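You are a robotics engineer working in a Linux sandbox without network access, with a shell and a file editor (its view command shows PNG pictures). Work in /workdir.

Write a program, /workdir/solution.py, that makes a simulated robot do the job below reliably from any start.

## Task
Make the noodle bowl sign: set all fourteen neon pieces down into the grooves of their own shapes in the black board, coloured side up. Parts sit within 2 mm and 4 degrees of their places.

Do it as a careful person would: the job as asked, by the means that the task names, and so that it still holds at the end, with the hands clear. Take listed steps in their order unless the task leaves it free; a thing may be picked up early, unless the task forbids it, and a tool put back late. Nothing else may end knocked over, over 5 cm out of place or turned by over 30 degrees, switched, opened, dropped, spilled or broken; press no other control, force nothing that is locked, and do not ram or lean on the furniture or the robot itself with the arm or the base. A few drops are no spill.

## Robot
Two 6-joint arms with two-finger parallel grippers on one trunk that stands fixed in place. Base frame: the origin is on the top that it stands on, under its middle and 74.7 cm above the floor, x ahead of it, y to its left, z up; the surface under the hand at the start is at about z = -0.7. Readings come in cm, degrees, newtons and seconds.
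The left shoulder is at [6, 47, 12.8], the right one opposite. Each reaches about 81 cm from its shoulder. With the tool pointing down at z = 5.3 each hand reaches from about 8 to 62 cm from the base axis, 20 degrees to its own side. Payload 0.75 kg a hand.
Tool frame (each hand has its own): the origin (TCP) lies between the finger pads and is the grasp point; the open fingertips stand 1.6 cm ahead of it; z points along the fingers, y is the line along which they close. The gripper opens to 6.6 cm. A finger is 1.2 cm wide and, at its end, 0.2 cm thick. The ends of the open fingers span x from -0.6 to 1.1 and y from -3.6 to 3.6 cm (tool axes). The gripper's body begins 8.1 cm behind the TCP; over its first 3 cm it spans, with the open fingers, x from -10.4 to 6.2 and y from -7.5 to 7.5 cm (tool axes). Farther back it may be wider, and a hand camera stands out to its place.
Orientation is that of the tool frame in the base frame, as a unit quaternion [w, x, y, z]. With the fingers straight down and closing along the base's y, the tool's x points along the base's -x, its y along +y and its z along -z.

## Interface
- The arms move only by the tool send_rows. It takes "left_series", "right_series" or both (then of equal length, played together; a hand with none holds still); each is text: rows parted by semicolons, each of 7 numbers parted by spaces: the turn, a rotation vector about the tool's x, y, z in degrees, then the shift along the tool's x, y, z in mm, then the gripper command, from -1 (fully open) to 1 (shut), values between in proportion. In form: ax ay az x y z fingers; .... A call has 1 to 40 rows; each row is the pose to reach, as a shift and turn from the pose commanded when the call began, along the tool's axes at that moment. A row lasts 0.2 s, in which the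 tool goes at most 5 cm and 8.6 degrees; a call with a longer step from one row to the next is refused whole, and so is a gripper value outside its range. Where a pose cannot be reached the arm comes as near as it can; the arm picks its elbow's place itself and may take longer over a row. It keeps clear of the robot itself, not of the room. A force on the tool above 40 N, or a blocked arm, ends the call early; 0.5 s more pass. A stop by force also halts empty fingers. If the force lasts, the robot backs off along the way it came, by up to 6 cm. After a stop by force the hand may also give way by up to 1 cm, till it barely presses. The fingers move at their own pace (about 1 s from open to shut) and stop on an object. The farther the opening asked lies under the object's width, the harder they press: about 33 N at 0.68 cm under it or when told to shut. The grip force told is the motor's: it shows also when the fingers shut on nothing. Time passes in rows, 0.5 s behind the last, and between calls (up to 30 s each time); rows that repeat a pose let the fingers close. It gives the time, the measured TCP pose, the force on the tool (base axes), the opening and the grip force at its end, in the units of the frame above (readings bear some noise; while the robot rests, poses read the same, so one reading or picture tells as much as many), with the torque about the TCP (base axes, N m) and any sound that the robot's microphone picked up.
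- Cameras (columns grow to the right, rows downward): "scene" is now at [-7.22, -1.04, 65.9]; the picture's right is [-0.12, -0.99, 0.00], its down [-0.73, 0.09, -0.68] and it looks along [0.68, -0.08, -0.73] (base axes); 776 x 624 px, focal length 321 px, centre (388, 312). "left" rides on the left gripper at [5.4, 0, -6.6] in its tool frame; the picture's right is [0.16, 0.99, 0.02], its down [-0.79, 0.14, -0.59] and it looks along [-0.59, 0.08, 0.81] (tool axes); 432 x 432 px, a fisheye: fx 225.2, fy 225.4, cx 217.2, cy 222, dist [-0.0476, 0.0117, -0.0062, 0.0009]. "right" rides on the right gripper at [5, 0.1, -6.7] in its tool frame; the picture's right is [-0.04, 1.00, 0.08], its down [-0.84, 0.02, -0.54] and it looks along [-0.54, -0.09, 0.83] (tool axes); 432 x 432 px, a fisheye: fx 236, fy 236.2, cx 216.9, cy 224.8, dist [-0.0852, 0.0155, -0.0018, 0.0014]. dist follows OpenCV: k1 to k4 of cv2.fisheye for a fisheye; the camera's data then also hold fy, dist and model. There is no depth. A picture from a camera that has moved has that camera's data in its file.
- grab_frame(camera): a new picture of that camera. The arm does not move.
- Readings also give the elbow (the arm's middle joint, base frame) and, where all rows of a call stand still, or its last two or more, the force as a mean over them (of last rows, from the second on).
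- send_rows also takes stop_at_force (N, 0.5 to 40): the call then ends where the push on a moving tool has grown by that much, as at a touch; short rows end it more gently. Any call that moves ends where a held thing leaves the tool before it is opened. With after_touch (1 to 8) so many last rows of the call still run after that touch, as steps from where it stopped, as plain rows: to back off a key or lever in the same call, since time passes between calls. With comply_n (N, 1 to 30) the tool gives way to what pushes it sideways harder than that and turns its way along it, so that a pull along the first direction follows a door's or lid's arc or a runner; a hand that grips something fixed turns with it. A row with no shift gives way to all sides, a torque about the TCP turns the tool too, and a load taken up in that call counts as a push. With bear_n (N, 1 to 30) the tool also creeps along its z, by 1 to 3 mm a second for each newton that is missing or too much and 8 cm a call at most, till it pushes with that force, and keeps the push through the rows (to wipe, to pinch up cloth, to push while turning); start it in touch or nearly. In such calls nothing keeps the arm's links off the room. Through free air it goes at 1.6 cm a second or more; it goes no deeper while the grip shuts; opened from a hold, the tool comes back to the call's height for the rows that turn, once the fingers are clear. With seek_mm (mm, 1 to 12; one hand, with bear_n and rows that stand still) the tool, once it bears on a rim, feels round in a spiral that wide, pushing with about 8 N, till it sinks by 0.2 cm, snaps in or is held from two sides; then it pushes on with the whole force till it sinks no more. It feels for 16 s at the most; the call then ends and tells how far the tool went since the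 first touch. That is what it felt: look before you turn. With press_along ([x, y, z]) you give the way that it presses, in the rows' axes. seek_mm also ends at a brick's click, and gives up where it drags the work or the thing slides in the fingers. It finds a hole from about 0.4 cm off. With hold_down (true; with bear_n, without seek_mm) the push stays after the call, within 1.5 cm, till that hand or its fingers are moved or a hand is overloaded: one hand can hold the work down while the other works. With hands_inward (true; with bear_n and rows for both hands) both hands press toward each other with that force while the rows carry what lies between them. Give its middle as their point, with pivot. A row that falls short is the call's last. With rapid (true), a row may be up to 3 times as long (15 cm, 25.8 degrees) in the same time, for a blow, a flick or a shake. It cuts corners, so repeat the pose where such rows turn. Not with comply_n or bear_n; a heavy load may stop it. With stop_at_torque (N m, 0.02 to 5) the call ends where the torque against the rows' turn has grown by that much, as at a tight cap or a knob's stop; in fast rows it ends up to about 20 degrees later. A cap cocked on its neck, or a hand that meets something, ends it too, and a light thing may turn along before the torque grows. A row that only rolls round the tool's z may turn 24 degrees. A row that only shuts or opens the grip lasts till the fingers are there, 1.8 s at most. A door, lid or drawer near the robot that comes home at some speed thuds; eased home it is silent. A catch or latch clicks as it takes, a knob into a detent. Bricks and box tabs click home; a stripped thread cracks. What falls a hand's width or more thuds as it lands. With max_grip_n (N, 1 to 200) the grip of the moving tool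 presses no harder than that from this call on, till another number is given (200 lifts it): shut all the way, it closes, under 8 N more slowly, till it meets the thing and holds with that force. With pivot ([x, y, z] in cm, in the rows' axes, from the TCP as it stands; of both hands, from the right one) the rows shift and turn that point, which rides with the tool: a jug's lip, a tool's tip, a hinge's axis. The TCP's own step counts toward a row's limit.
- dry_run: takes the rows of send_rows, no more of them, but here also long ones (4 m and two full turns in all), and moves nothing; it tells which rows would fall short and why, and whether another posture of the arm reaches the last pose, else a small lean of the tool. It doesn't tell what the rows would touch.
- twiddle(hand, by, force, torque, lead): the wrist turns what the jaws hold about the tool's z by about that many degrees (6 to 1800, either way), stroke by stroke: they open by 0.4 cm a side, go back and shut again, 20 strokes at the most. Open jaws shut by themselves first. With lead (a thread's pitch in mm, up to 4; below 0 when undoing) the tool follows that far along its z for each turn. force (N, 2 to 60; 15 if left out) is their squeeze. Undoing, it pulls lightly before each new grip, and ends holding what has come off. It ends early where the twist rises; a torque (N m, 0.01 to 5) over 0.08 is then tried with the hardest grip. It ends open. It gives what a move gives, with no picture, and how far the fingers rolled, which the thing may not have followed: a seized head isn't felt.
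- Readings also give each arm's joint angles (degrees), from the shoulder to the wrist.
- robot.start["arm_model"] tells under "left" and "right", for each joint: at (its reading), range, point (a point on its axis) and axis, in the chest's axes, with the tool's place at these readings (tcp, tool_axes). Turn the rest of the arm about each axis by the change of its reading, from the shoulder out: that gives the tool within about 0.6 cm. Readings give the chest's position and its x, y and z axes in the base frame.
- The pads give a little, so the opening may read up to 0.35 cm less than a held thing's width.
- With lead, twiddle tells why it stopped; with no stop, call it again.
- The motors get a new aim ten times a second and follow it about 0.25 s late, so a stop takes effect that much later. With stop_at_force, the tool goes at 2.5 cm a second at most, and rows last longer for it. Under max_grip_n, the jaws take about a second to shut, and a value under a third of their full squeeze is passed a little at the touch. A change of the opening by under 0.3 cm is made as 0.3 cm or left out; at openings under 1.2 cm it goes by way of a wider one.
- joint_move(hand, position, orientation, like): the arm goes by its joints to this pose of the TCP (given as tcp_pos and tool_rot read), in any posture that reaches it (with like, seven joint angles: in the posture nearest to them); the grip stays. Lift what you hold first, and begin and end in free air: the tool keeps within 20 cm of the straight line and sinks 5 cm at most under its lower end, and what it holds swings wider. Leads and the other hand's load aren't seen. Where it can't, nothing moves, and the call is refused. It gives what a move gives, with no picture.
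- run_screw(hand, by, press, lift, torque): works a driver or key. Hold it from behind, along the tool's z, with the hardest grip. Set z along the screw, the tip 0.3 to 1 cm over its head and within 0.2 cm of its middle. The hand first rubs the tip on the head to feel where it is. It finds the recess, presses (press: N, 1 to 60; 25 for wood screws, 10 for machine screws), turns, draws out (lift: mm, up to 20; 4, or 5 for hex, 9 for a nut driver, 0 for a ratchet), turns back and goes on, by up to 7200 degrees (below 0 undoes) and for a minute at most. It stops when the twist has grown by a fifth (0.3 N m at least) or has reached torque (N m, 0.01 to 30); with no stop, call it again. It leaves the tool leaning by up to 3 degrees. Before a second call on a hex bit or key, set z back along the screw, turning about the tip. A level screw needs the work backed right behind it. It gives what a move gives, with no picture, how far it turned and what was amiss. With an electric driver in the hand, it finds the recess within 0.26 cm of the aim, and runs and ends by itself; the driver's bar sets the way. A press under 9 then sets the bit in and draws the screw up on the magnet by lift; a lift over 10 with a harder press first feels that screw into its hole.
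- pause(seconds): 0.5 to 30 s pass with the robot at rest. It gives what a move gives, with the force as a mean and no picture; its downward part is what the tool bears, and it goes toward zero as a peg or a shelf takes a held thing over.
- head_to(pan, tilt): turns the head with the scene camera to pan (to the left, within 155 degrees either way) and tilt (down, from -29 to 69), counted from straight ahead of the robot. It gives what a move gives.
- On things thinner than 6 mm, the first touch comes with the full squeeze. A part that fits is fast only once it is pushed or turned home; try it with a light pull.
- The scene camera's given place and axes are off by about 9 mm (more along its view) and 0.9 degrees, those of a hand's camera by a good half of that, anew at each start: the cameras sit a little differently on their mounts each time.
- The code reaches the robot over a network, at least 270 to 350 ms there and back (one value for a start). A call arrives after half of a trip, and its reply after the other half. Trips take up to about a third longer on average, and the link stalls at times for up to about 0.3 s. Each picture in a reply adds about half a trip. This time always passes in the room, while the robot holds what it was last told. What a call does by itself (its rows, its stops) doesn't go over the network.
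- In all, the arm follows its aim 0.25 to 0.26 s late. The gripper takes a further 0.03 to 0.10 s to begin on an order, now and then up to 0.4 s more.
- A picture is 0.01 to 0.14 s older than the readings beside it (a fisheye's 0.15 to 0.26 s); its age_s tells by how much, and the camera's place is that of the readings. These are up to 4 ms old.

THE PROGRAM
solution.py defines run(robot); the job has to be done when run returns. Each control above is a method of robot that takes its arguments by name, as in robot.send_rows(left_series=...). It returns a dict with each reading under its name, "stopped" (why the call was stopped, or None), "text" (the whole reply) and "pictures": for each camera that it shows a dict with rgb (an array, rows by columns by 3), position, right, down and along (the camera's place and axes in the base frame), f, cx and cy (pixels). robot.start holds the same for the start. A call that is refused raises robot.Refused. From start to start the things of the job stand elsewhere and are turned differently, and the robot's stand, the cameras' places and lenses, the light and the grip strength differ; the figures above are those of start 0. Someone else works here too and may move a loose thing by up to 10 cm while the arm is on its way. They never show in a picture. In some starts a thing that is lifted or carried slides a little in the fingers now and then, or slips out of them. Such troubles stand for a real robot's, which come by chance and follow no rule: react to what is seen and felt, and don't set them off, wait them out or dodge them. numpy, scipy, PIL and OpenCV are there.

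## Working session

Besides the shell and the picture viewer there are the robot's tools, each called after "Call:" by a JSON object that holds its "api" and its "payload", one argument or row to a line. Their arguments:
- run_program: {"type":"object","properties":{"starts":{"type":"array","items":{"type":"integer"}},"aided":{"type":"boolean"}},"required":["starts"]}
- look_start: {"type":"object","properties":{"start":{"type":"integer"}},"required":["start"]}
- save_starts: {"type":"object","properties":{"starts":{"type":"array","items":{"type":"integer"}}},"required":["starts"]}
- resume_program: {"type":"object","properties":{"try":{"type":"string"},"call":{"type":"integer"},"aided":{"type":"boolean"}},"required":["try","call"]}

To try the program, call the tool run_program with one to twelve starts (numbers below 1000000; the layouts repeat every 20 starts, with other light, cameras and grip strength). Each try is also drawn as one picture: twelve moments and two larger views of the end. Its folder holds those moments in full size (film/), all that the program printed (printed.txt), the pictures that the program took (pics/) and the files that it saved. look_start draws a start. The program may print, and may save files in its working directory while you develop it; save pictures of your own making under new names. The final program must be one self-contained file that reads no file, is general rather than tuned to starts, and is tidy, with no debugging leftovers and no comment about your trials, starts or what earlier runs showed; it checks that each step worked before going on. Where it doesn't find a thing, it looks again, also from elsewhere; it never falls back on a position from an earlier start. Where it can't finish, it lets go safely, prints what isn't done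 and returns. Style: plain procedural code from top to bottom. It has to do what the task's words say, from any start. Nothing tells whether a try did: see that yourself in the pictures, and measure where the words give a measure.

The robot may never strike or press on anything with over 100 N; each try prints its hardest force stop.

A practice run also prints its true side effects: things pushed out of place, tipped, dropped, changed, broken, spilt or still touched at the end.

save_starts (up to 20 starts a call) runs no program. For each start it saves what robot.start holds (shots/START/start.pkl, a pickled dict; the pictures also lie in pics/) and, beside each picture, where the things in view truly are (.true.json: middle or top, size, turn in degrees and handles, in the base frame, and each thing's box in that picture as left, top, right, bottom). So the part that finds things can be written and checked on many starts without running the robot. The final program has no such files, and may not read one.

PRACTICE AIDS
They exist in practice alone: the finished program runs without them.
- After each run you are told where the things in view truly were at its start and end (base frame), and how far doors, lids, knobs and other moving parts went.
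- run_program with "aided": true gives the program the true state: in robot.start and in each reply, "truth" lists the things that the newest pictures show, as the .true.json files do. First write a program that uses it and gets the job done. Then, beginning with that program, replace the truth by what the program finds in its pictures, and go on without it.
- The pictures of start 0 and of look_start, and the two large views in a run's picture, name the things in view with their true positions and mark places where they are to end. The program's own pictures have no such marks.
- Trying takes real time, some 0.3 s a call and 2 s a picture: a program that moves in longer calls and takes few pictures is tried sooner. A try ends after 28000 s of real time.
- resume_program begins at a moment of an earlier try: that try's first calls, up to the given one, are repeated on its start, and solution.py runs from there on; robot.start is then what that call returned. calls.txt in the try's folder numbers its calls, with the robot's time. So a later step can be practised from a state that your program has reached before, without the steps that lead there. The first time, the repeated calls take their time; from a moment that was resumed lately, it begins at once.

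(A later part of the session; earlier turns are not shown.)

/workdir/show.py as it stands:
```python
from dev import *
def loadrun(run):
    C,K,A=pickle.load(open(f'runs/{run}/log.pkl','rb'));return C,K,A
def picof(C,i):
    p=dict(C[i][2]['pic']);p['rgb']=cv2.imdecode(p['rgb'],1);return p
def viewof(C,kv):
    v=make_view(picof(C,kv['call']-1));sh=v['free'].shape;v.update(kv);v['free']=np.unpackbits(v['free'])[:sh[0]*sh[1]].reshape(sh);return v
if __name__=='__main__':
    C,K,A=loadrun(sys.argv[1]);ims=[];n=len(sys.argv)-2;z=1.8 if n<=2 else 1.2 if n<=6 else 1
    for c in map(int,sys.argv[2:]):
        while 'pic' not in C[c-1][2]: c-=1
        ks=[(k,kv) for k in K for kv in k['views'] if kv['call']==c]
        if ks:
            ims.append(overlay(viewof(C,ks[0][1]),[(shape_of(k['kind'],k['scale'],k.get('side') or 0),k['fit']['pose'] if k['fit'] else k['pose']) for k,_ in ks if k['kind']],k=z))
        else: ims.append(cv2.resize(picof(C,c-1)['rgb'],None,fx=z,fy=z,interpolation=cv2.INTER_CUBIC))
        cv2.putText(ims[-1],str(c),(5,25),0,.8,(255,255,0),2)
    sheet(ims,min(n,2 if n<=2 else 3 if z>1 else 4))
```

```bash
cd /workdir && cat src/d_arm.py
```

```text
# ---------------------------------------------------------------- the arms' geometry

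UPPER_ARM = np.array([5.96, 0, 30.0])
FOREARM = 30.0
HAND_LENGTH = 19.97
ELBOW_SET = np.arctan2(UPPER_ARM[0], UPPER_ARM[2])
JOINT_LOW = np.array([-120, -85, 25, -120, 15, -166]) * DEG
JOINT_HIGH = np.array([120, 66, 170, 120, 118, 166]) * DEG
WIDE_OPEN = 6.6
# How far each joint gives per N cm.
GIVE = 1 / np.array([10000, 30000, 38000, 3000, 14000, 3000])
# Expected errors of an arm's model: its base, its joints' zeros, its camera's mount, the droop of its wrist.
MODEL_SIGMA = np.array([2.0] * 3 + [3 * DEG] * 3 + [2 * DEG] * 3 + [6 * DEG] * 3
                       + [0.5] * 3 + [1 * DEG] * 3 + [0.4 * DEG])


def shoulder_of(side):
    return np.array([6, -47 * side, 12.8])


def forward(side, joints):
    """Tool poses in the base frame for joint angles; side is -1 for the left arm and 1 for the right."""
    waist, lift, elbow, roll, bend, twist = np.moveaxis(joints, -1, 0)
    upper = spin(2, side * waist) @ spin(1, lift)
    fore = upper @ spin(1, elbow)
    result = np.tile(np.eye(4), waist.shape + (1, 1))
    result[..., :3, :3] = fore @ spin(2, side * roll) @ spin(1, bend) @ spin(2, side * twist)
    wrist = shoulder_of(side) + upper @ UPPER_ARM + FOREARM * fore[..., 2]
    result[..., :3, 3] = wrist + HAND_LENGTH * result[..., :3, 2]
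    return result


def backward(side, tool):
    """Joint angles for tool poses in the base frame; beyond its reach the arm is stretched out."""
    wrist = tool[..., :3, 3] - HAND_LENGTH * tool[..., :3, 2] - shoulder_of(side)
    upper = norm(UPPER_ARM)
    crook = np.arccos(np.clip(((wrist ** 2).sum(-1) - upper ** 2 - FOREARM ** 2) / (2 * upper * FOREARM), -1, 1))
    waist = np.arctan2(wrist[..., 1], wrist[..., 0])
    slant = (np.arctan2(norm(wrist[..., :2], axis=-1), wrist[..., 2])
             - np.arctan2(FOREARM * np.sin(crook), upper + FOREARM * np.cos(crook)))
    hand = np.swapaxes(spin(2, waist) @ spin(1, slant + crook), -1, -2) @ tool[..., :3, :3]
    return np.stack([side * waist, slant - ELBOW_SET, crook + ELBOW_SET,
                     side * np.arctan2(hand[..., 1, 2], hand[..., 0, 2]), np.arccos(np.clip(hand[..., 2, 2], -1, 1)),
                     side * np.arctan2(hand[..., 2, 1], -hand[..., 2, 0])], -1)


def tool_at(arm, joints):
    """Where the tool truly is at these joint readings."""
    true = joints + arm["model"][6:12]
    true[..., 4] += arm["model"][18] * np.sin(joints[..., [1, 2, 4]].sum(-1))
    return arm["base"] @ from_six(arm["model"][:6]) @ forward(arm["side"], true)


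def joints_for(arm, tool, twist=0.0):
    """The joint readings at which the tool truly has this pose, with the wrist near the given twist."""
    joints = backward(arm["side"], inv(arm["base"] @ from_six(arm["model"][:6])) @ tool) - arm["model"][6:12]
    joints[..., 4] -= arm["model"][18] * np.sin(joints[..., [1, 2, 4]].sum(-1))
    joints[..., 5] = nearest_turn(joints[..., 5], twist)
    return joints


def tool_of(arm):
    return tool_at(arm, arm["joints"])


def mount_of(arm):
    return from_six(arm["model"][12:18]) @ arm["mount"]


def room_of(joints):
    """How much nearer the gripper could come to the arm's own base; it gets nearer if it leans away from it."""
    tool = forward(1, joints)
    outward = tool[..., :2, 3] - shoulder_of(1)[:2]
    lean = (tool[..., :2, 2] * unit(outward)).sum(-1)
    return norm(outward, axis=-1) - 18.8 - np.maximum(7 * lean, 18 * lean)


def slack_of(joints):
    """How far the arm is from the nearest of its limits, as an angle."""
    return np.minimum(np.minimum(joints - JOINT_LOW, JOINT_HIGH - joints).min(-1), 8 * DEG * room_of(joints))


def lags_at(joints):
    """How far each joint droops from its command under the arm's weight, and how far friction lets it trail."""
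    upper, fore, hand = np.sin([joints[1] + ELBOW_SET, joints[1] + joints[2], joints[1] + joints[2] + joints[4]])
    droop = [0, 0.79 * upper + 0.75 * fore + 0.22 * hand, 0.55 * fore + 0.16 * hand, 0, 0.4 * hand, 0]
    return np.array(droop) * DEG, np.array([0.22, 0.49 + 0.42 * max(upper, 0), 0.45, 0.18, 0.12, 0.4]) * DEG


def pointing_down(position, yaw, tilt=0.0):
    """A tool pose whose camera side faces the given way; a positive tilt raises the camera."""
    return pose(spin(2, yaw) @ spin(0, np.pi) @ spin(1, tilt), position)


def finger_blocks(width):
    """The fingers as they show in pictures: convex blocks in the tool's frame."""
    sections = [(1.5, -0.15, 0.9, 0.2), (-3.0, -0.75, 2.1, 1.4), (-4.2, -1.2, 2.4, 3.3), (-8.0, -1.5, 2.6, 3.3)]
    rings = [[(x, width / 2 + y, z) for x in (back, front) for y in (0, thick)] for z, back, front, thick in sections]
    blocks = np.array([a + b for a, b in zip(rings, rings[1:])])
    return np.vstack([blocks, blocks * [1, -1, 1]])

# ---------------------------------------------------------------- moving


def told_tool(reply, hand):
    w, x, y, z = reply[hand + "_tool_rot"]
    return pose(Rotation.from_quat([x, y, z, w]).as_matrix(), reply[hand + "_tcp_pos"])


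def take_readings(arm, reply):
    arm["joints"] = backward(arm["side"], told_tool(reply, arm["hand"]))
    arm["width"] = reply[arm["hand"] + "_gripper_width"]


def make_arm(robot, hand):
    tool = told_tool(robot.start, hand)
    arm = {"robot": robot, "hand": hand, "side": 1 if hand == "right" else -1, "base": np.eye(4),
           "model": np.zeros(len(MODEL_SIGMA)), "mount": inv(tool) @ make_view(robot.start["pictures"][hand])["told"],
           "command": tool, "adrift": True, "lead": np.zeros(6), "opening": WIDE_OPEN, "parked": False,
           "sightings": [], "white": None}
    take_readings(arm, robot.start)
    return arm


def restate_command(arm):
    """Rows count from the commanded pose. After a stop that is only roughly known, so it is set anew in free air."""
    if arm["adrift"]:
        x, y, z, w = Rotation.from_matrix(arm["command"][:3, :3]).as_quat().tolist()
        try:
            take_readings(arm, arm["robot"].joint_move(
                hand=arm["hand"], position=arm["command"][:3, 3].tolist(), orientation=[w, x, y, z],
                like=np.insert(arm["joints"] / DEG, 2, 0).tolist()))
        except arm["robot"].Refused:
            return
        arm["adrift"] = False


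def between(start, end, step, swing=5 * DEG):
    """Poses from start (left out) to end, at most a step and a swing apart."""
    turn = to_six(inv(start) @ end)[3:]
    count = 1 + int(max(norm(end[:3, 3] - start[:3, 3]) / step, norm(turn) / swing))
    return [pose(start[:3, :3] @ Rotation.from_rotvec(turn * share).as_matrix(),
                 start[:3, 3] + share * (end[:3, 3] - start[:3, 3])) for share in np.arange(1, count + 1) / count]


def send(arm, commands, openings=None, **options):
    """Play these joint commands, as a rule one a row. Tells whether they ran to their end."""
    openings = np.broadcast_to(arm["opening"] if openings is None else openings, len(commands))
    rows = []
    for goal, opening in zip(forward(arm["side"], np.array(commands)), openings):
        rows += [(step, opening) for step in between(rows[-1][0] if rows else arm["command"], goal, 4.5, 8 * DEG)]
    for first in range(0, len(rows), 40):
        series = []
        for step, opening in rows[first:first + 40]:
            six = to_six(inv(arm["command"]) @ step)
            values = (*six[3:] / DEG, *six[:3] * 10, max(1 - 2 * opening / WIDE_OPEN, -1))
            series.append(" ".join(f"{value:.3f}" for value in values))
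        try:
            reply = arm["robot"].send_rows(**{arm["hand"] + "_series": ";".join(series)}, **options)
        except arm["robot"].Refused:
            return False
        take_readings(arm, reply)
        arm["command"], arm["opening"] = step, opening
        if reply["stopped"] or "out of reach" in reply["text"]:
            arm["command"] = forward(arm["side"], arm["joints"] - lags_at(arm["joints"])[0])
            arm["adrift"], arm["lead"] = True, np.zeros(6)
            return False
    return True


def set_fingers(arm, opening, squeeze=200):
    return send(arm, [backward(arm["side"], arm["command"])] * 3, opening, max_grip_n=squeeze)


def drive(arm, series, openings=None, pushes=0.0):
    """Move the arm through these joint readings, leading each joint by its droop, by most of its friction
    and by what it gives under a downward push in N."""
    commands, before = [], arm["joints"]
    for joints, push in zip(series, np.broadcast_to(pushes, len(series))):
        levers = (forward(arm["side"], joints)[2, 3] - forward(arm["side"], joints + 1e-4 * np.eye(6))[:, 2, 3]) / 1e-4
        droop, friction = lags_at(joints)
        arm["lead"] = 0.8 * friction * np.clip((joints - before) / (0.03 * DEG), -1, 1)
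        commands.append(joints - droop + arm["lead"] + push * levers * GIVE)
        before = joints
    return send(arm, commands, openings)


def follow(arm, path, pushes=0.0):
    """Move the tool through these true poses, all near its present one."""
    return drive(arm, joints_for(arm, np.array(path), arm["joints"][5]), pushes=pushes)


def go_straight(arm, target, step):
    return follow(arm, between(tool_of(arm), target, step))


def miss_of(arm, target, radius=5.0):
    """How far points within a radius of the tool are from where the target would have them."""
    six = to_six(inv(target) @ tool_of(arm))
    return max(norm(six[:3]), radius * norm(six[3:]))


def settle(arm, target, tries, tolerance=0.35):
    """Nudge the joints through their friction toward the target. Tells whether the tool has got there."""
    wanted = joints_for(arm, target, arm["joints"][5])
    droop, friction = lags_at(wanted)
    for _ in range(tries):
        if miss_of(arm, target) < 0.12:
            break
        error = wanted - arm["joints"]
        lead = np.where(error * arm["lead"] > 0, arm["lead"] + 0.8 * error, 0.8 * friction * np.sign(error))
        lead = np.clip(lead, -friction - 0.6 * DEG, friction + 0.6 * DEG)
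        arm["lead"] = lead * (abs(error) * (50, 50, 35, 20, 20, 5) > 0.04)
        if not send(arm, [wanted - droop + arm["lead"]] * 2):
            return False
    return miss_of(arm, target) < tolerance


def toward_shoulder(arm, position):
    return unit(at_height(apply(arm["base"], shoulder_of(arm["side"])) - position, 0))


def reachable_joints(arm, target, twist=0.0):
    """Joint readings inside the arm's limits for the target, moved toward or away from the shoulder if need be."""
    inward = 0.25 * toward_shoulder(arm, target[:3, 3])
    choices = np.tile(target, (200, 1, 1))
    choices[:, :3, 3] += np.outer(sorted(range(-80, 120), key=abs), inward)
    joints = joints_for(arm, choices, twist)
    return np.clip(joints[np.argmax((joints[:, 2] > JOINT_LOW[2]) & (room_of(joints) > 0))], JOINT_LOW, JOINT_HIGH)


def drive_clear(arm, series, openings=None):
    """Drive to an end in free air."""
    done = drive(arm, series, openings)
    if done:
        restate_command(arm)
    return done


def fly(arm, path):
    """Follow a path that ends in free air, as nearly as the arm can."""
    series = [arm["joints"]]
    for tool in path:
        series.append(reachable_joints(arm, tool, series[-1][5]))
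    return drive_clear(arm, series[1:])


def joint_steps(arm, first, last, step):
    """Joint readings from first (left out) to last, between which the tool goes at most a step."""
    fine = tool_at(arm, np.linspace(first, last, 21))
    pace = 20 * to_six(inv(fine[:-1]) @ fine[1:])
    count = 2 + int(max(norm(pace[:, :3], axis=1).max() / step, norm(pace[:, 3:], axis=1).max() / (7 * DEG)))
    return list(np.linspace(first, last, count)[1:])


def travel(arm, target):
    """Take the empty hand to a pose above the work, by a way that stays well over the pieces, and open it."""
    first, last = arm["joints"], reachable_joints(arm, target)
    height = min(10, 4 + 0.4 * miss_of(arm, tool_at(arm, last), 15))
    up, over = (reachable_joints(arm, raised(tool_at(arm, end), max(0, height - tool_at(arm, end)[2, 3])), end[5])
                for end in (first, last))
    rise = joint_steps(arm, first, up, 2)
    rest = joint_steps(arm, up, over, 3) + joint_steps(arm, over, last, 2) + [last]
    return drive_clear(arm, rise + rest, [arm["opening"]] * len(rise) + [WIDE_OPEN] * len(rest))

# ---------------------------------------------------------------- calibration


def hand_view(arm):
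    """A new picture of this arm's camera, posed by the arm's model, with the fingers blanked out."""
    view = make_view(arm["robot"].grab_frame(camera=arm["hand"])["pictures"][arm["hand"]])
    arm["joints"] = backward(arm["side"], view["told"] @ inv(arm["mount"]))
    view.update(pose=tool_of(arm) @ mount_of(arm), joints=arm["joints"], white=arm["white"])
    return without(view, [(finger_blocks(arm["width"]), tool_of(arm))], 4 if len(arm["sightings"]) > 5 else 16)


def note_sighting(arm, view, fit, scale):
    """Keep a camera pose that was measured on the board, at scale 1, with weights for how well it is known."""
    spread_of_fit = inv(fit["certainty"] + np.eye(6)) + np.diag(np.repeat([0.03, 0.1 * DEG], 3) ** 2)
    camera = pose(fit["camera"][:3, :3], fit["camera"][:3, 3] / scale)
    arm["sightings"].append((view["joints"], camera, np.linalg.cholesky(inv(spread_of_fit)).T))


def solve_models(arms, scale, scale_sigma):
    """Fit the arms' models to all their sightings. Returns the board's scale."""
    arms = [arm for arm in arms if arm["sightings"]]
    data = [[np.array(part) for part in zip(*arm["sightings"])] for arm in arms]

    def errors(unknowns):
        parts = []
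        for arm, (joints, seen, weights), model in zip(arms, data, unknowns[1:].reshape(len(arms), -1)):
            arm["model"] = model * MODEL_SIGMA
            cameras = tool_at(arm, joints) @ mount_of(arm)
            shifts = cameras[:, :3, 3] - seen[:, :3, 3] * (scale + unknowns[0] * scale_sigma)
            turns = Rotation.from_matrix(cameras[:, :3, :3] @ seen[:, :3, :3].transpose(0, 2, 1)).as_rotvec()
            parts.append(3 * np.arcsinh(np.einsum("nij,nj->ni", weights, np.hstack([shifts, turns])).ravel() / 3))
        return np.concatenate([unknowns, *parts])

    best = least_squares(errors, np.concatenate([[0], *(arm["model"] / MODEL_SIGMA for arm in arms)]), method="lm").x
    errors(best)
    return scale + best[0] * scale_sigma
```

```bash
cd /workdir && cat src/e_plan.py
```

```text
# ---------------------------------------------------------------- planning

TIP_HEIGHT = 0.85
# How the hand may tilt along a piece, and how far each finger may stand off from it before it grips.
TILTS = np.array([0, 12, 24, 30, 35, -12, -24, -32]) * DEG
GAPS = (0.3, 0.45, 0.65)
# A fallen piece is pinched across its diagonal, with the hand at this angle to its upright. Leaning as far as
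# it can, the hand then sets it down so nearly upright that it tips onto its sole.
DIAGONAL = 68 * DEG
NEARLY_UPRIGHT = 20 * DEG
# In the tool's frame: where the pads pinch, and the lowest corners of the knuckles, the gripper's body and its camera.
PAD = (0.4, 0, 1.1)
BODY_CORNERS = np.array([(0, -4.3, -4.2), (0, 4.3, -4.2), (-10.4, -3, -8.1), (-10.4, 3, -8.1),
                         (0, -7.5, -8.1), (0, 7.5, -8.1), (7.5, 0, -6.6)])


def grips_of(shape):
    """Where a piece can be pinched: (frame between the fingertips with y across the jaws, width)."""
    scale, side, core = shape["scale"], shape["side"], shape["core"]
    if side:
        crests = core[core[:, 2] > core[:, 2].max() - 0.2]
        lean = spin(0, side * max(abs(shape["roll"]) * DEG - DIAGONAL, 0))
        return [(pose(lean, crest) @ flat(0, 0.45 * side * scale, max(0.6 - crest[2], -0.4)), 2.05 * scale)
                for crest in crests]
    if shape["kind"] == "accent hook":
        return [(flat(*np.multiply((-0.52, -0.23, TIP_HEIGHT), scale), 45 * DEG), 3.3 * scale)]
    places = []
    for line in KINDS[shape["kind"]][2]:
        nodes, along, _, _ = mitre(line)
        places += [(nodes[0] + 0.45 * along[0], along[0]), (nodes[-1] - 0.45 * along[-1], along[-1])]
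        places += [(point, way) for a, b, way in zip(nodes, nodes[1:], along) for point in spread(a, b, 0.3, 0.9)]
    return [(flat(*at_height(point, TIP_HEIGHT) * scale, np.arctan2(way[1], way[0])), 2 * HALF_WIDTH * scale)
            for point, way in places]


def finger_room(frame, width, points):
    """For each of GAPS, how far the fingers stay from these points when opened by that gap on either side."""
    local = abs(apply(inv(flat(*frame[:3, 3], yaw_of(frame))), points))
    middles = width / 2 + np.array(GAPS)[:, None] + 0.22
    beside, across = local[:, 0] - 0.75, abs(local[:, 1] - middles) - 0.22
    return np.hypot(np.maximum(beside, 0), np.maximum(across, 0)).min(1, initial=1.0)


def holds_of(shape):
    """Ways to hold a piece, each with the tool's pose in the piece's frame and a cost."""
    holds = []
    for (frame, width), flip in product(grips_of(shape), (0, np.pi)):
        frame = frame @ flat(0, 0, 0, flip)
        room = finger_room(frame, width, shape["sole"])
        core = apply(inv(frame), shape["core"])
        moment = norm(core.mean(0)[:2]) * len(core) / 100
        if room.max() < 0.2 or moment > 5:
            continue
        hidden = (core[:, 0] < 0.5).mean()
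        for tilt in TILTS:
            tool = pointing_down((0, 0, 0), 0, tilt)
            pad, *corners = apply(tool, [PAD, (-0.2, 0, 1.5), (1.0, 0, 1.5)])
            tool[:3, 3] = -pad[0], 0, -min(corner[2] for corner in corners)
            cost = 0.6 * moment + 1.5 * hidden ** 2 + (2 if tilt > 0 else 4) * abs(tilt)
            holds.append({"frame": frame, "width": width, "room": room, "cost": cost, "tool": frame @ tool})
    return holds


def is_feasible(arm, tools, obstacles):
    """Whether the arm reaches these tool poses, with the gripper's body clear of the trays and of the pieces
    that stand on these points."""
    corners = BODY_CORNERS @ np.swapaxes(tools[..., :3, :3], -1, -2) + tools[..., None, :3, 3]
    nearest = cKDTree(obstacles[:, :2]).query(corners[..., :2], distance_upper_bound=6)[1]
    clear = (corners[..., 2] > np.append(obstacles[:, 2] + PIECE_HEIGHT + 0.3, 0.5)[nearest]).all(-1)
    return clear & (slack_of(joints_for(arm, tools)) > -4 * DEG)


def cost_at(arm, holds, where, obstacles):
    """For each hold of a piece at this pose: what it costs in reach and finger room, and the best gap."""
    carried = raised(flat(*where[:3, 3], yaw_of(where)), 4.5)
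    tools, lifted = (frame @ np.array([hold["tool"] for hold in holds]) for frame in (where, carried))
    joints = joints_for(arm, tools)
    slack = np.minimum(slack_of(joints), slack_of(joints_for(arm, lifted, joints[:, 5])))
    near = obstacles[norm(obstacles - where[:3, 3], axis=1) < 15]
    room = np.array([np.minimum(hold["room"], finger_room(where @ hold["frame"], hold["width"], near))
                     for hold in holds[::len(TILTS)]]).repeat(len(TILTS), axis=0)
    cost = 2 * np.maximum(1 - slack / (20 * DEG), 0) ** 2 + 60 * np.maximum(0.55 - room.max(1), 0) ** 2
    return np.where((slack > 0) & is_feasible(arm, tools, obstacles), cost, np.inf), np.array(GAPS)[room.argmax(1)]


def others_of(job, piece):
    return [other for other in job["pieces"] if other is not piece and other["pose"] is not None]


def soles_of(pieces):
    return np.vstack([np.zeros((0, 3)), *(apply(piece["pose"], piece["shape"]["sole"]) for piece in pieces)])


def seats_for(job, piece):
    """The empty grooves of a piece's shape: (index, pose), once for each way round that it fits."""
    if piece["shape"]["side"]:
        return []
    taken = [other["groove"] for other in others_of(job, piece)]
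    return [(index, seat_of(index, job["scale"]) @ flat(0, 0, 0, turn))
            for index, groove in enumerate(GROOVES) if groove[0] == piece["shape"]["kind"] and index not in taken
            for turn in ((0, np.pi) if piece["shape"]["half_turn"] else (0,))]


def plan_move(job, piece, start, goals):
    """The cheapest way for one arm to take a piece from the start to one of the (groove, pose) goals, or None."""
    holds, obstacles, best = piece["shape"]["holds"], soles_of(others_of(job, piece)), None
    for arm in job["arms"]:
        picking, pick_gaps = cost_at(arm, holds, start, obstacles)
        if np.isinf(picking.min()):
            continue
        for groove, goal in goals:
            placing, place_gaps = cost_at(arm, holds, goal, obstacles)
            costs = picking + placing + [hold["cost"] for hold in holds] + 0.3 * arm["parked"]
            k = costs.argmin()
            if costs[k] < (best["cost"] if best else np.inf):
                best = {"cost": costs[k], "piece": piece, "arm": arm, "hold": holds[k], "groove": groove, "goal": goal,
                        "pick_opening": holds[k]["width"] + 2 * pick_gaps[k],
                        "place_opening": holds[k]["width"] + 2 * place_gaps[k]}
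    return best


def lies_on_board(job, piece):
    return piece["groove"] is None and on_board(apply(piece["pose"], piece["shape"]["spine"]), job["scale"]).any()


def resting_places(job, piece, clearance):
    """Poses between the arms at which a piece lies flat on top of the board, clear of the other pieces
    and of the grooves that those on top of the board are waiting for."""
    shape, others, walls = piece["shape"], others_of(job, piece), cKDTree(job["board"]["points"])
    awaited = [dict(other, pose=seat) for other in others if lies_on_board(job, other)
               for _, seat in seats_for(job, other)[:1]]
    taken, places = cKDTree(soles_of(others + awaited)), []
    yaws = np.arange(0, 180 if shape["half_turn"] else 360, 30) * DEG
    for x, y, yaw in product(range(20, 48, 2), range(-10, 11, 4), yaws):
        where = flat(*apply(job["base"], (x, y, 0))[:2], 0, yaw)
        spine = apply(where, shape["spine"])
        if on_board(spine, job["scale"], 2.0).all() and taken.query(spine)[0].min() > clearance:
            borne = walls.query(spine)[0] > 0.75
            places.append((x / 100 - borne.mean() - 0.2 * borne[[0, -1]].mean(), where))
    return [where for _, where in sorted(places, key=lambda place: place[0])[:16]]


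def tray_places(job, piece, clearance):
    """Poses at which a piece lies clear of the others, on ground that the pieces first took up in a tray."""
    taken, places = cKDTree(soles_of(others_of(job, piece))[:, :2]), []
    homes = np.vstack([other["home"] for other in job["pieces"] if "home" in other])
    for arm in job["arms"]:
        ground = homes[(homes @ beside_board(job, arm, 0, 1, 0) > 0) & ~on_board(homes, job["scale"])]
        if len(ground) > 100:
            hull = Delaunay(ground[:, :2])
            for x, y, yaw in product((0, -6, 6), (0, -6, 6), np.arange(0, 360, 30) * DEG):
                where = flat(*np.median(ground, axis=0) + (x, y, 0), yaw)
                spine = apply(where, piece["shape"]["spine"])[:, :2]
                if (hull.find_simplex(spine) >= 0).all() and taken.query(spine)[0].min() > clearance:
                    places.append(where)
    return places


def plan_righting(job, piece):
    """The move that stands a fallen piece on the edge of its sole, in a tray or else on the board."""
    side, height = piece["shape"]["side"], SIDES[piece["shape"]["kind"]][1] * job["scale"]
    upright = pose(spin(0, -piece["shape"]["roll"] * DEG), (0, 0, CORE_HEIGHT * job["scale"])) @ flat(0, 0, -height)
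    rolled = swung(upright, (0, -side * height, 0), (side * NEARLY_UPRIGHT, 0, 0))
    for places_for in (tray_places, resting_places):
        plan = plan_move(job, piece, piece["pose"], [(None, place @ rolled) for place in places_for(job, piece, 3)])
        if plan:
            return plan
    return None


def plan_for(job, piece):
    """The next move of a piece: into a groove, or else to where it can be gripped anew or is out of the way.
    None if there is none, or if it has only to wait till its groove is uncovered."""
    if piece["shape"]["side"]:
        return plan_righting(job, piece)
    seats = seats_for(job, piece)
    loose = cKDTree(soles_of([other for other in others_of(job, piece) if other["groove"] is None])[:, :2])
    uncovered = [seat for seat in seats if loose.query(apply(seat[1], piece["shape"]["spine"])[:, :2])[0].min() > 1]
    plans = [plan_move(job, piece, piece["pose"], uncovered)]
    if not plans[0] and (uncovered or lies_on_board(job, piece)):
        for place in resting_places(job, piece, 2):
            first = plan_move(job, piece, piece["pose"], [(None, place)])
            second = first and plan_move(job, piece, place, seats)
            plans.append(second and dict(first, cost=first["cost"] + second["cost"]))
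    return min(filter(None, plans), key=lambda plan: plan["cost"], default=None)


def urgency_of(job, plan):
    """First clear the board; then come pieces that need room on it to rest, and the hook, which lies hemmed in.
    A piece that keeps failing waits for the others."""
    piece, resting = plan["piece"], plan["groove"] is None
    if lies_on_board(job, piece):
        return piece["tries"] // 4, 0, resting * (1 + piece["tries"]), -piece["pose"][2, 3]
    return (piece["tries"] // 4, 1, -resting * piece["shape"]["radius"], piece["shape"]["kind"] != "accent hook",
            plan["arm"]["parked"], plan["cost"])
```

```bash
cd /workdir && cat src/g_job.py; cat devtail.py; cat ed.py; cat t_any2.py; cat ev.py
```

```text
# ---------------------------------------------------------------- picking and placing

CARRY_HEIGHT = 2.8
EMPTY = 0.4
MOST_TRIES = 10
MOST_SEARCHES = 5


def is_held(plan):
    return abs(plan["arm"]["width"] + 0.1 - plan["hold"]["width"]) < 0.4


def backed_off(tool, distance):
    """A tool pose drawn up as steeply as the faces of its fingers allow."""
    return pose(position=distance * unit((0, 0, 1) - tool[2, 1] * tool[:3, 1])) @ tool


def release(arm, opening):
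    """Ease off to a light push, part the fingers a little and draw them up."""
    follow(arm, [tool_of(arm)] * 2, pushes=3)
    set_fingers(arm, opening)
    fly(arm, between(tool_of(arm), backed_off(tool_of(arm), 2.5), 0.6))


def grip(job, plan):
    """Close the fingers on a piece, after a last look at it. Tells whether they hold it."""
    piece, arm, tool = plan["piece"], plan["arm"], plan["hold"]["tool"]
    make_way(job, arm)
    if not travel(arm, backed_off(piece["pose"] @ tool, 2.6)):
        return False
    view = blank_out(hand_view(arm), others_of(job, piece))
    fit = confirm_piece([view], piece["shape"], piece["pose"])
    seen, filled = judge(view, piece["shape"], piece["pose"])
    note("close", bool(fit), LAST[0]["hits"], round(LAST[0]["share"], 2), round(seen, 2), round(filled, 2), LAST[0]["moved"] * [10, 10, 10, 57, 57, 57])  #dev
    keep("close", [view], piece, LAST[0])  #dev
    if fit:
        piece["pose"] = fit["pose"]
    elif seen > 0.3 and filled < 0.5 and piece["tries"] % 2:
        return False
    target = piece["pose"] @ tool
    above, fallen = backed_off(target, 1.4), piece["shape"]["side"] != 0
    if not (set_fingers(arm, plan["pick_opening"]) and go_straight(arm, above, 0.4) and settle(arm, above, 3)
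            and go_straight(arm, target, 0.4) and settle(arm, target, 3, 0.6 if fallen else 0.35)):
        note("NOT DOWN", six(inv(target) @ tool_of(arm)))  #dev
        return False
    if fallen:
        go_straight(arm, backed_off(target, -0.45), 0.15)
    set_fingers(arm, 0.0)
    note("shut", arm["width"], six(inv(target) @ tool_of(arm)))  #dev
    plan["held"] = pose(position=(inv(tool_of(arm)) @ target)[:3, 3] * [1, 0, 1]) @ inv(plan["hold"]["tool"])
    if not is_held(plan):
        release(arm, plan["pick_opening"])
        return False
    return True


def carry(plan, goal):
    """Lift the held piece, level it and take it to above the goal, turning it the way that the wrist allows."""
    arm, held = plan["arm"], plan["held"]
    start, goal = tool_of(arm) @ held, flat(*goal[:2, 3], CARRY_HEIGHT, yaw_of(goal))
    clear = raised(start, np.clip(CARRY_HEIGHT - start[2, 3], 0, 1.5))
    level = flat(*start[:2, 3], CARRY_HEIGHT, yaw_of(start))
    first, last = arm["joints"], joints_for(arm, goal @ inv(held))
    rough = arm["side"] * (last[0] - last[5] - first[0] + first[5])
    turn = nearest_turn(yaw_of(goal) - yaw_of(start), rough)
    count = 2 + int(1.3 * max(norm((goal - level)[:3, 3]) / 2.5, abs(turn) / (6 * DEG)))
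    shares = np.linspace(0, 1, count + 1)
    shares -= 0.3 * np.sin(2 * np.pi * shares) / (2 * np.pi)
    path = [*between(start, clear, 0.6), *between(clear, level, 0.8), level,
            *(flat(*(level + share * (goal - level))[:3, 3], yaw_of(start) + share * turn) for share in shares), goal]
    return fly(arm, path @ inv(held)) and is_held(plan)


def check_aim(job, plan):
    """See how the piece sits in the fingers and where the board lies below it."""
    piece, arm = plan["piece"], plan["arm"]
    view = hand_view(arm)
    piece["pose"] = tool_of(arm) @ plan["held"]
    fit = fit_piece([view], piece["shape"], piece["pose"], (0.35, 0.15, 0.15, 3 * DEG, 5 * DEG, 2.5 * DEG),
                    (20, 16, 12, 8, 6, 4, 3, 2, 2), apply(inv(plan["held"]), PAD))
    note("held", fit["hits"], round(fit["share"], 2), fit["moved"] * [10, 10, 10, 57, 57, 57], fit["doubt"] * [10, 10, 10, 57, 57, 57])  #dev
    keep("held", [view], piece, fit)  #dev
    if fit["share"] > 0.6:
        piece["pose"], plan["held"] = fit["pose"], inv(tool_of(arm)) @ fit["pose"]
    return track_board(job, [view])


def rub(plan, middle, radii, push):
    """Move the held piece round a pose in a spiral, swivelling it and bearing down on it.

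    Returns how far it has sunk below the board's top, or None if the move was cut short."""
    arm, steps = plan["arm"], np.arange(17)
    swivel = 0.7 / max(5, plan["piece"]["shape"]["radius"])
    path = [middle @ flat(radius * np.cos(k), radius * np.sin(k), 0, swivel * radius * np.sin(1.7 * k))
            for k, radius in zip(steps, np.interp(steps, (0, 2, 13, 16), (0, *radii, 0)))]
    if follow(arm, path @ inv(plan["held"]), pushes=np.interp(steps, (0, 3), (0, push))) and is_held(plan):
        note("WIGGLE" if push < 4 else "press", six(inv(raised(plan["goal"], -plan["goal"][2, 3])) @ tool_of(arm) @ plan["held"]))  #dev
        return -(tool_of(arm) @ plan["held"])[2, 3]
    return None


def work_in(plan, top):
    """Feel for the groove in widening circles, and ease the piece down to its floor.
    A long piece has to sink deeper, as it may be down at one end only."""
    for radii in ((0.04, 0.17), (0.16, 0.3), (0.26, 0.42)):
        depth = rub(plan, raised(top, -0.15), radii, 3)
        if depth is not None and depth > 0.13:
            here = tool_of(plan["arm"]) @ plan["held"]
            depth = rub(plan, flat(*here[:2, 3], -GROOVE_DEPTH, yaw_of(top)), (0.1, 0.08), 4)
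        if depth is None or depth > max(0.37, 0.032 * plan["piece"]["shape"]["radius"]):
            return


def put(job, plan):
    """Bring the held piece to its goal and lower it there. Tells whether it has come down on the board."""
    arm, top = plan["arm"], raised(plan["goal"], -plan["goal"][2, 3])
    if not (carry(plan, top) and check_aim(job, plan)
            and is_feasible(arm, plan["goal"] @ inv(plan["held"]), soles_of(others_of(job, plan["piece"])))
            and go_straight(arm, raised(top, 0.7) @ inv(plan["held"]), 0.5) and is_held(plan)):
        return False
    check_aim(job, plan)
    settle(arm, raised(top, 0.25) @ inv(plan["held"]), 2)
    if not is_held(plan):
        return False
    if plan["groove"] is None:
        return follow(arm, [raised(top, height) @ inv(plan["held"]) for height in (0.1, 0, -0.15, -0.15)])
    work_in(plan, top)
    return True


def stand_up(plan):
    """Set the held piece on the edge of its sole and slide the fingers from under it, so that it tips upright.
    The grip is eased first, or the pads would flick it over as they spring back."""
    arm, tool = plan["arm"], plan["goal"] @ inv(plan["held"])
    slide = pose(position=-0.8 * unit(at_height(tool[:3, 1] * tool[2, 1], 0)))
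    return (carry(plan, plan["goal"]) and fly(arm, between(tool_of(arm), raised(tool, CARRY_HEIGHT), 1))
            and is_held(plan) and go_straight(arm, raised(tool, -0.2), 0.3) and set_fingers(arm, 0.0, squeeze=2)
            and follow(arm, [tool_of(arm)] * 2) and set_fingers(arm, arm["width"] + 0.6, squeeze=2)
            and go_straight(arm, slide @ tool_of(arm), 0.25))


def put_back(job, plan, origin):
    """Return the held piece to where it came from, or failing that lower it where it is."""
    arm = plan["arm"]
    if carry(plan, origin):
        go_straight(arm, origin @ plan["hold"]["tool"], 0.4)
    elif arm["width"] > EMPTY:
        here = (tool_of(arm) @ plan["held"])[:3, 3]
        go_straight(arm, raised(tool_of(arm), level_at(here, job["scale"]) + 0.5 - here[2]), 0.4)


def move_piece(job, plan):
    """Carry out a plan and look at what came of it. A piece that cannot be put at its goal goes back."""
    piece, shape, arm = plan["piece"], plan["piece"]["shape"], plan["arm"]
    note("=====", piece["shape"]["kind"], arm["hand"], "FALLEN" * abs(shape["side"]), plan["groove"], round(plan["cost"], 1), "tilt", round(np.arcsin(plan["hold"]["tool"][2, 0]) / DEG), round(np.arcsin(plan["hold"]["tool"][2, 1]) / DEG), "lean", round(lean_of(piece["pose"]) / DEG), piece["pose"][:3, 3])  #dev
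    for other in job["pieces"]:
        other["checked"] = False
    for hold in shape["holds"]:
        hold["cost"] += 0.4 * (norm(hold["frame"] - plan["hold"]["frame"]) < 1)
    if not grip(job, plan):
        note("GRIP FAILED")  #dev
        return
    origin, opening = piece["pose"], 0 if shape["side"] else plan["place_opening"]
    if not (stand_up(plan) if shape["side"] else put(job, plan)) and arm["width"] > EMPTY:
        note("PUT FAILED, back")  #dev
        opening = plan["pick_opening"]
        put_back(job, plan, origin)
    left = tool_of(arm) @ plan["held"]
    if shape["side"]: note("stood", arm["width"], six(inv(plan["goal"]) @ left))  #dev
    if arm["width"] > EMPTY:
        release(arm, max(opening, arm["width"] + 0.6))
    else:
        print(f"The {shape['kind']} slipped out of the fingers.")
        left[2, 3] = level_at(left[:3, 3], job["scale"])
    piece["pose"] = flat(*left[:3, 3], yaw_of(left))
    examine(job, piece, arm, tool_of(arm))
    if piece["groove"] != plan["groove"]: note("NOT SEATED")  #dev
    if shape["side"]: note("NOT RIGHTED" if piece["shape"]["side"] else "RIGHTED")  #dev

# ---------------------------------------------------------------- the job


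def make_pieces(scale):
    """The pieces, the longest first; "shape" is the one of their "shapes" in which they were last seen."""
    pieces = []
    for kind, *_ in GROOVES:
        shapes = [build_shape(kind, scale)]
        rolls = (90, WEDGED) if shapes[0]["straight"] else (90,) if shapes[0]["half_turn"] else (90, -90)
        shapes += [build_shape(kind, scale, roll) for roll in rolls if kind in SIDES]
        for shape in shapes:
            shape["holds"] = holds_of(shape)
        pieces.append({"shapes": shapes, "shape": shapes[0], "pose": None, "groove": None, "checked": False,
                       "doubted": False, "tries": 0})
    return sorted(pieces, key=lambda piece: -len(piece["shape"]["spine"]))


def build_sign(job):
    """Seat piece after piece, till all have been seen in their grooves since anything was last touched."""
    searches, missing_before = 0, 0
    for _ in range(100):
        if job.pop("astray", False):
            note("FAIL astray")  #dev
            recover_board(job)
        known = others_of(job, None)
        missing = len(GROOVES) - len(known)
        missing_before = min(missing_before, missing)
        plans = [plan_for(job, piece) for piece in known if piece["groove"] is None and piece["tries"] < MOST_TRIES]
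        plan = min(filter(None, plans), key=lambda plan: urgency_of(job, plan), default=None)
        unchecked = [piece for piece in known if not piece["checked"]]
        if searches < MOST_SEARCHES and missing > (missing_before if plan or unchecked else 0):
            note("SEARCH", missing)  #dev
            search(job)
            searches, missing_before = searches + 1, len(GROOVES) - len(others_of(job, None))
        elif plan:
            piece = plan["piece"]
            piece["tries"] += 1
            if examine(job, piece, plan["arm"], piece["pose"] @ plan["hold"]["tool"]) and piece["groove"] is None:
                plan = plan_for(job, piece)
                if plan:
                    move_piece(job, plan)
        elif unchecked:
            piece = max(unchecked, key=lambda piece: piece["pose"][0, 3])
            spot = piece["pose"][:3, 3]
            arm = min(job["arms"], key=lambda arm: norm(apply(arm["base"], shoulder_of(arm["side"])) - spot))
            note("check", piece["shape"]["kind"])  #dev
            examine(job, piece, arm, pose_over(arm, piece, 0))
        else:
            return


def run(robot):
    job = {"robot": robot, "arms": [make_arm(robot, hand) for hand in ("left", "right")], "pieces": []}
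    for arm in job["arms"]:
        restate_command(arm)
    make_way(job, None)
    if locate_board(job) and all(calibrate(job, arm) for arm in job["arms"]):
        job.update(board=build_board(job["scale"]), pieces=make_pieces(job["scale"]))
        watch(job)  #dev
        build_sign(job)
    else:
        print("The board could not be found and measured.")
    make_way(job, None)
    filled = [piece["groove"] for piece in job["pieces"]]
    empty = [groove[0] for index, groove in enumerate(GROOVES) if index not in filled]
    print("Not done, not seated: " + ", ".join(empty) if empty else "All fourteen pieces are seated.")


# ======== development wrapper
import pickle as _pk, time as _tm, traceback as _tb
np.set_printoptions(linewidth=200, suppress=True, precision=1, floatmode='fixed')
_LOG = open('notes.txt', 'w'); _KEEP = []; _CALLS = []; _JOB = []
def six(T): return to_six(T) * [10, 10, 10, 1 / DEG, 1 / DEG, 1 / DEG]
def note(*a): print(len(_CALLS), *a, file=_LOG, flush=True)
def watch(job):
    _JOB.append(job); note('scale', job['scale'])
    for a in job['arms']: note(a['hand'], a['model'] / np.where(MODEL_SIGMA < .2, DEG, .1))
LAST = []
def keep(tag, views, piece, fit):
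    vs = [dict({k: x for k, x in v.items() if k not in ('rgb', 'grey', 'free', 'maps')}, free=np.packbits(v['free'])) for v in views]
    j = _JOB[0]
    _KEEP.append(dict(tag=tag, call=views[-1].get('call'), views=vs, kind=piece and piece['shape']['kind'], side=piece and (fit or {}).get('shape', piece['shape'])['roll'], sides=[p['shape']['roll'] for p in j['pieces'] if p is not piece], homes=[p.get('home') for p in j['pieces'] if p is not piece], scale=j['scale'], pose=piece and piece['pose'], fit=fit and {k: x for k, x in fit.items() if k != 'shape'}, base=j['base'],
                      others=[(p['shape']['kind'], p['pose'], p['groove']) for p in j['pieces'] if p is not piece]))
_make_view = make_view
def make_view(p): return dict(_make_view(p), call=len(_CALLS))
class _Robot:
    def __init__(s, r): s._r = r; s.start = r.start; s.Refused = r.Refused
    def __getattr__(s, n):
        def f(**kw):
            try: r = getattr(s._r, n)(**kw)
            except s.Refused as e:
                note('REFUSED', n, e); raise
            d = {k: v for k, v in r.items() if k != 'pictures'}
            for c, p in (r.get('pictures') or {}).items(): d['pic'] = dict(p, rgb=cv2.imencode('.png', p['rgb'])[1])
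            _CALLS.append((n, kw, d))
            if r.get('stopped'): note('STOPPED', n, r['stopped'])
            if 'out of reach' in r.get('text', ''): note('STOPPED short', r['text'].split('as the arm can:')[1][:90])
            return r
        return f
_run = run
def run(robot):
    t = _tm.time()
    try:
        _run(_Robot(robot))
        if 'truth' in robot.start: _Robot(robot).grab_frame(camera='scene')
    except Exception: note(_tb.format_exc()); print(_tb.format_exc()[-700:])
    arms = [{k: v for k, v in a.items() if k != 'robot'} for j in _JOB for a in j['arms']]
    _pk.dump((_CALLS, _KEEP, arms), open('log.pkl', 'wb'))
    print('calls', len(_CALLS), 'real', round(_tm.time() - t))
def sub(f,a,b):
    f='/workdir/src/'+f;s=open(f).read();assert s.count(a)==1,(f,a,s.count(a));open(f,'w').write(s.replace(a,b))
def cut(f,a,b,new):
    f='/workdir/src/'+f;s=open(f).read();i=s.index(a);j=s.index(b,i+1) if b else len(s);open(f,'w').write(s[:i]+new+s[j:])
from show import *
import collections
from multiprocessing import Pool
def one(run):
    C,K,A=loadrun(run);out=[]
    for k in K:
        if k['tag']=='piece' and k['kind'] in('chopstick','rim bar','long bar','foot bar') and k['pose'] is not None:
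            c=apply(inv(k['base']),k['pose'][:3,3]);T=[x for x in C[k['call']-1][2]['truth'] if NM.get(x['name'],x['name'][5:])==k['kind']]
            if not T: continue
            t=min(T,key=lambda x:norm(x['centre']-c))
            if norm((t['centre']-c)[:2])>2.5: continue
            vs=[viewof(C,v) for v in k['views']]
            sh=shape_of(k['kind'],k['scale'],90);f=confirm_any(vs,[sh],sh,k['pose'])
            if f or t.get('tilt',0)>75:
                s0=shape_of(k['kind'],k['scale'],0);u=confirm_any(vs,[s0],s0,k['pose']);con=[]
                for v in vs if f else []:
                    g=lambda d:np.median(balance(sample(v['rgb'],pixels_of(v,apply(f['pose'],sh['strip']+(0,d,0)))),v['white']).min(-1))
                    con.append((round(float(g(0)),2),round(float(g(0)/min(g(.6),g(.9),g(1.2))),2),round(float(g(0)/g(1.5)),2)))
                out.append((t.get('tilt',0),run[2:],k['call'],k['kind'][:4],round(u['share'],2) if u else 0,round(f['share'],2) if f else 0,con))
    return out
with Pool(2) as p: R=sum(p.map(one,[d[5:] for a in sys.argv[1:] for d in sorted(glob.glob(f'runs/{a}*'))]),[])
print('false');[print(*e) for e in R if e[0]<30]
T=[e for e in R if e[0]>75];print('true',len(T),'missed',sum(e[5]==0 for e in T),'missed & upright',sum(e[5]==0 and e[4]>0 for e in T))
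print('margin',np.sort([e[5]-e[4] for e in T if e[5]])[:14].round(2).tolist())
print('contrast',np.sort([min(c[2] for c in e[6]) for e in T if e[5]])[:14].tolist())
"""Compact report of runs: end truth against the seats, and notable notes."""
from show import *
import re
from dev import _C
def score(t,sc):
    b=dict([x for x in t if 'board' in x['name']][0]);best=None
    for dy in np.arange(-.5,.51,.1):
        B=flat(*b['centre'][:2],b['centre'][2]+.6*sc,(b['yaw']+dy)*DEG);E=[]
        for x in t:
            if x['name'].startswith('neon'):
                k=NM.get(x['name'],x['name'][5:]);o=[]
                for i,g in enumerate(GROOVES):
                    if g[0]==k:
                        S=B@seat_of(i,sc);d=np.array(x['centre'])-apply(S,_C[k]*sc+[0,0,.96*sc]);m=180 if KINDS[k][1] else 360
                        o.append((norm(d[:2])*10,d[2]*10,abs((x['yaw']-yaw_of(S)/DEG+m/2)%m-m/2),x.get('tilt',0),k))
                E.append(min(o))
        c=sum(min(e[0],3)**2 for e in E)
        if not best or c<best[0]: best=c,E
    E=best[1];a=np.array([e[:4] for e in E])
    return 'n %d xy %.1f z %.1f..%.1f yaw %.1f tilt %d '%(len(E),a[:,0].max(),a[:,1].min(),a[:,1].max(),a[:,2].max(),a[:,3].max())+str([e for e in E if e[0]>2 or e[1]>1.6 or e[2]>3 or e[3]>1])
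if __name__=='__main__':
  for d in sorted(sum((glob.glob(f'runs/{a}*') for a in sys.argv[1:]),[]),key=lambda d:(d[:9],int(d.split('start')[1]))):
    N=open(d+'/notes.txt').read().splitlines();C,K,A=loadrun(d[5:])
    print('#',d[5:],'moves',sum('=====' in l for l in N),'wiggles',sum('WIGGLE' in l for l in N),'unconf',sum('UNCONF' in l for l in N),'checks',sum(' check ' in l for l in N),'calls',len(C),score(C[-1][2]['truth'],K[0]['scale']) if 'pic' in C[-1][2] and 'truth' in C[-1][2] else '')
    cur='';n=0
    for l in N:
        if '=====' in l: cur=l.split('===== ')[1].split(' [')[0]
        if re.search('FAIL|STOPPED|REFUSED|Error|LOST|RIGHTED|NOT |SEARCH (?!14)',l):
            n+=1
            if n<25: print('   ',cur,'::',l.replace('send_rows stopped ','')[:100])
```

```bash
cd /workdir && cp -r src src_v6 && ls runs | sed 's/_.*//' | sort | uniq -c | tail -12 && time python3 t_any2.py 022 025 027 021 2>&1 | tail -30
```

```text
      1 015
      1 016
      1 017
      1 018
      1 019
      1 020
      6 021
     12 022
      1 024
     12 025
      1 026
      8 027
false
0 2_start116 362 foot 1.0 0.69 [(0.79, 0.96, 0.91), (0.86, 1.01, 1.04)]
0 7_start154 89 foot 1.0 0.91 [(0.79, 1.17, 1.24), (0.83, 1.06, 1.55)]
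0 7_start156 397 foot 1.0 0.74 [(0.79, 0.97, 0.92), (0.87, 0.97, 0.95)]
true 63 missed 20 missed & upright 3
margin [-0.16, -0.11, -0.03, 0.0, 0.0, 0.03, 0.05, 0.06, 0.06, 0.06, 0.07, 0.07, 0.07, 0.08]
contrast [1.13, 1.93, 2.01, 2.02, 2.03, 2.07, 2.19, 2.24, 2.27, 2.31, 2.31, 2.33, 2.35, 2.44]
real	2m7.351s
user	3m52.964s
sys	0m2.583s
```

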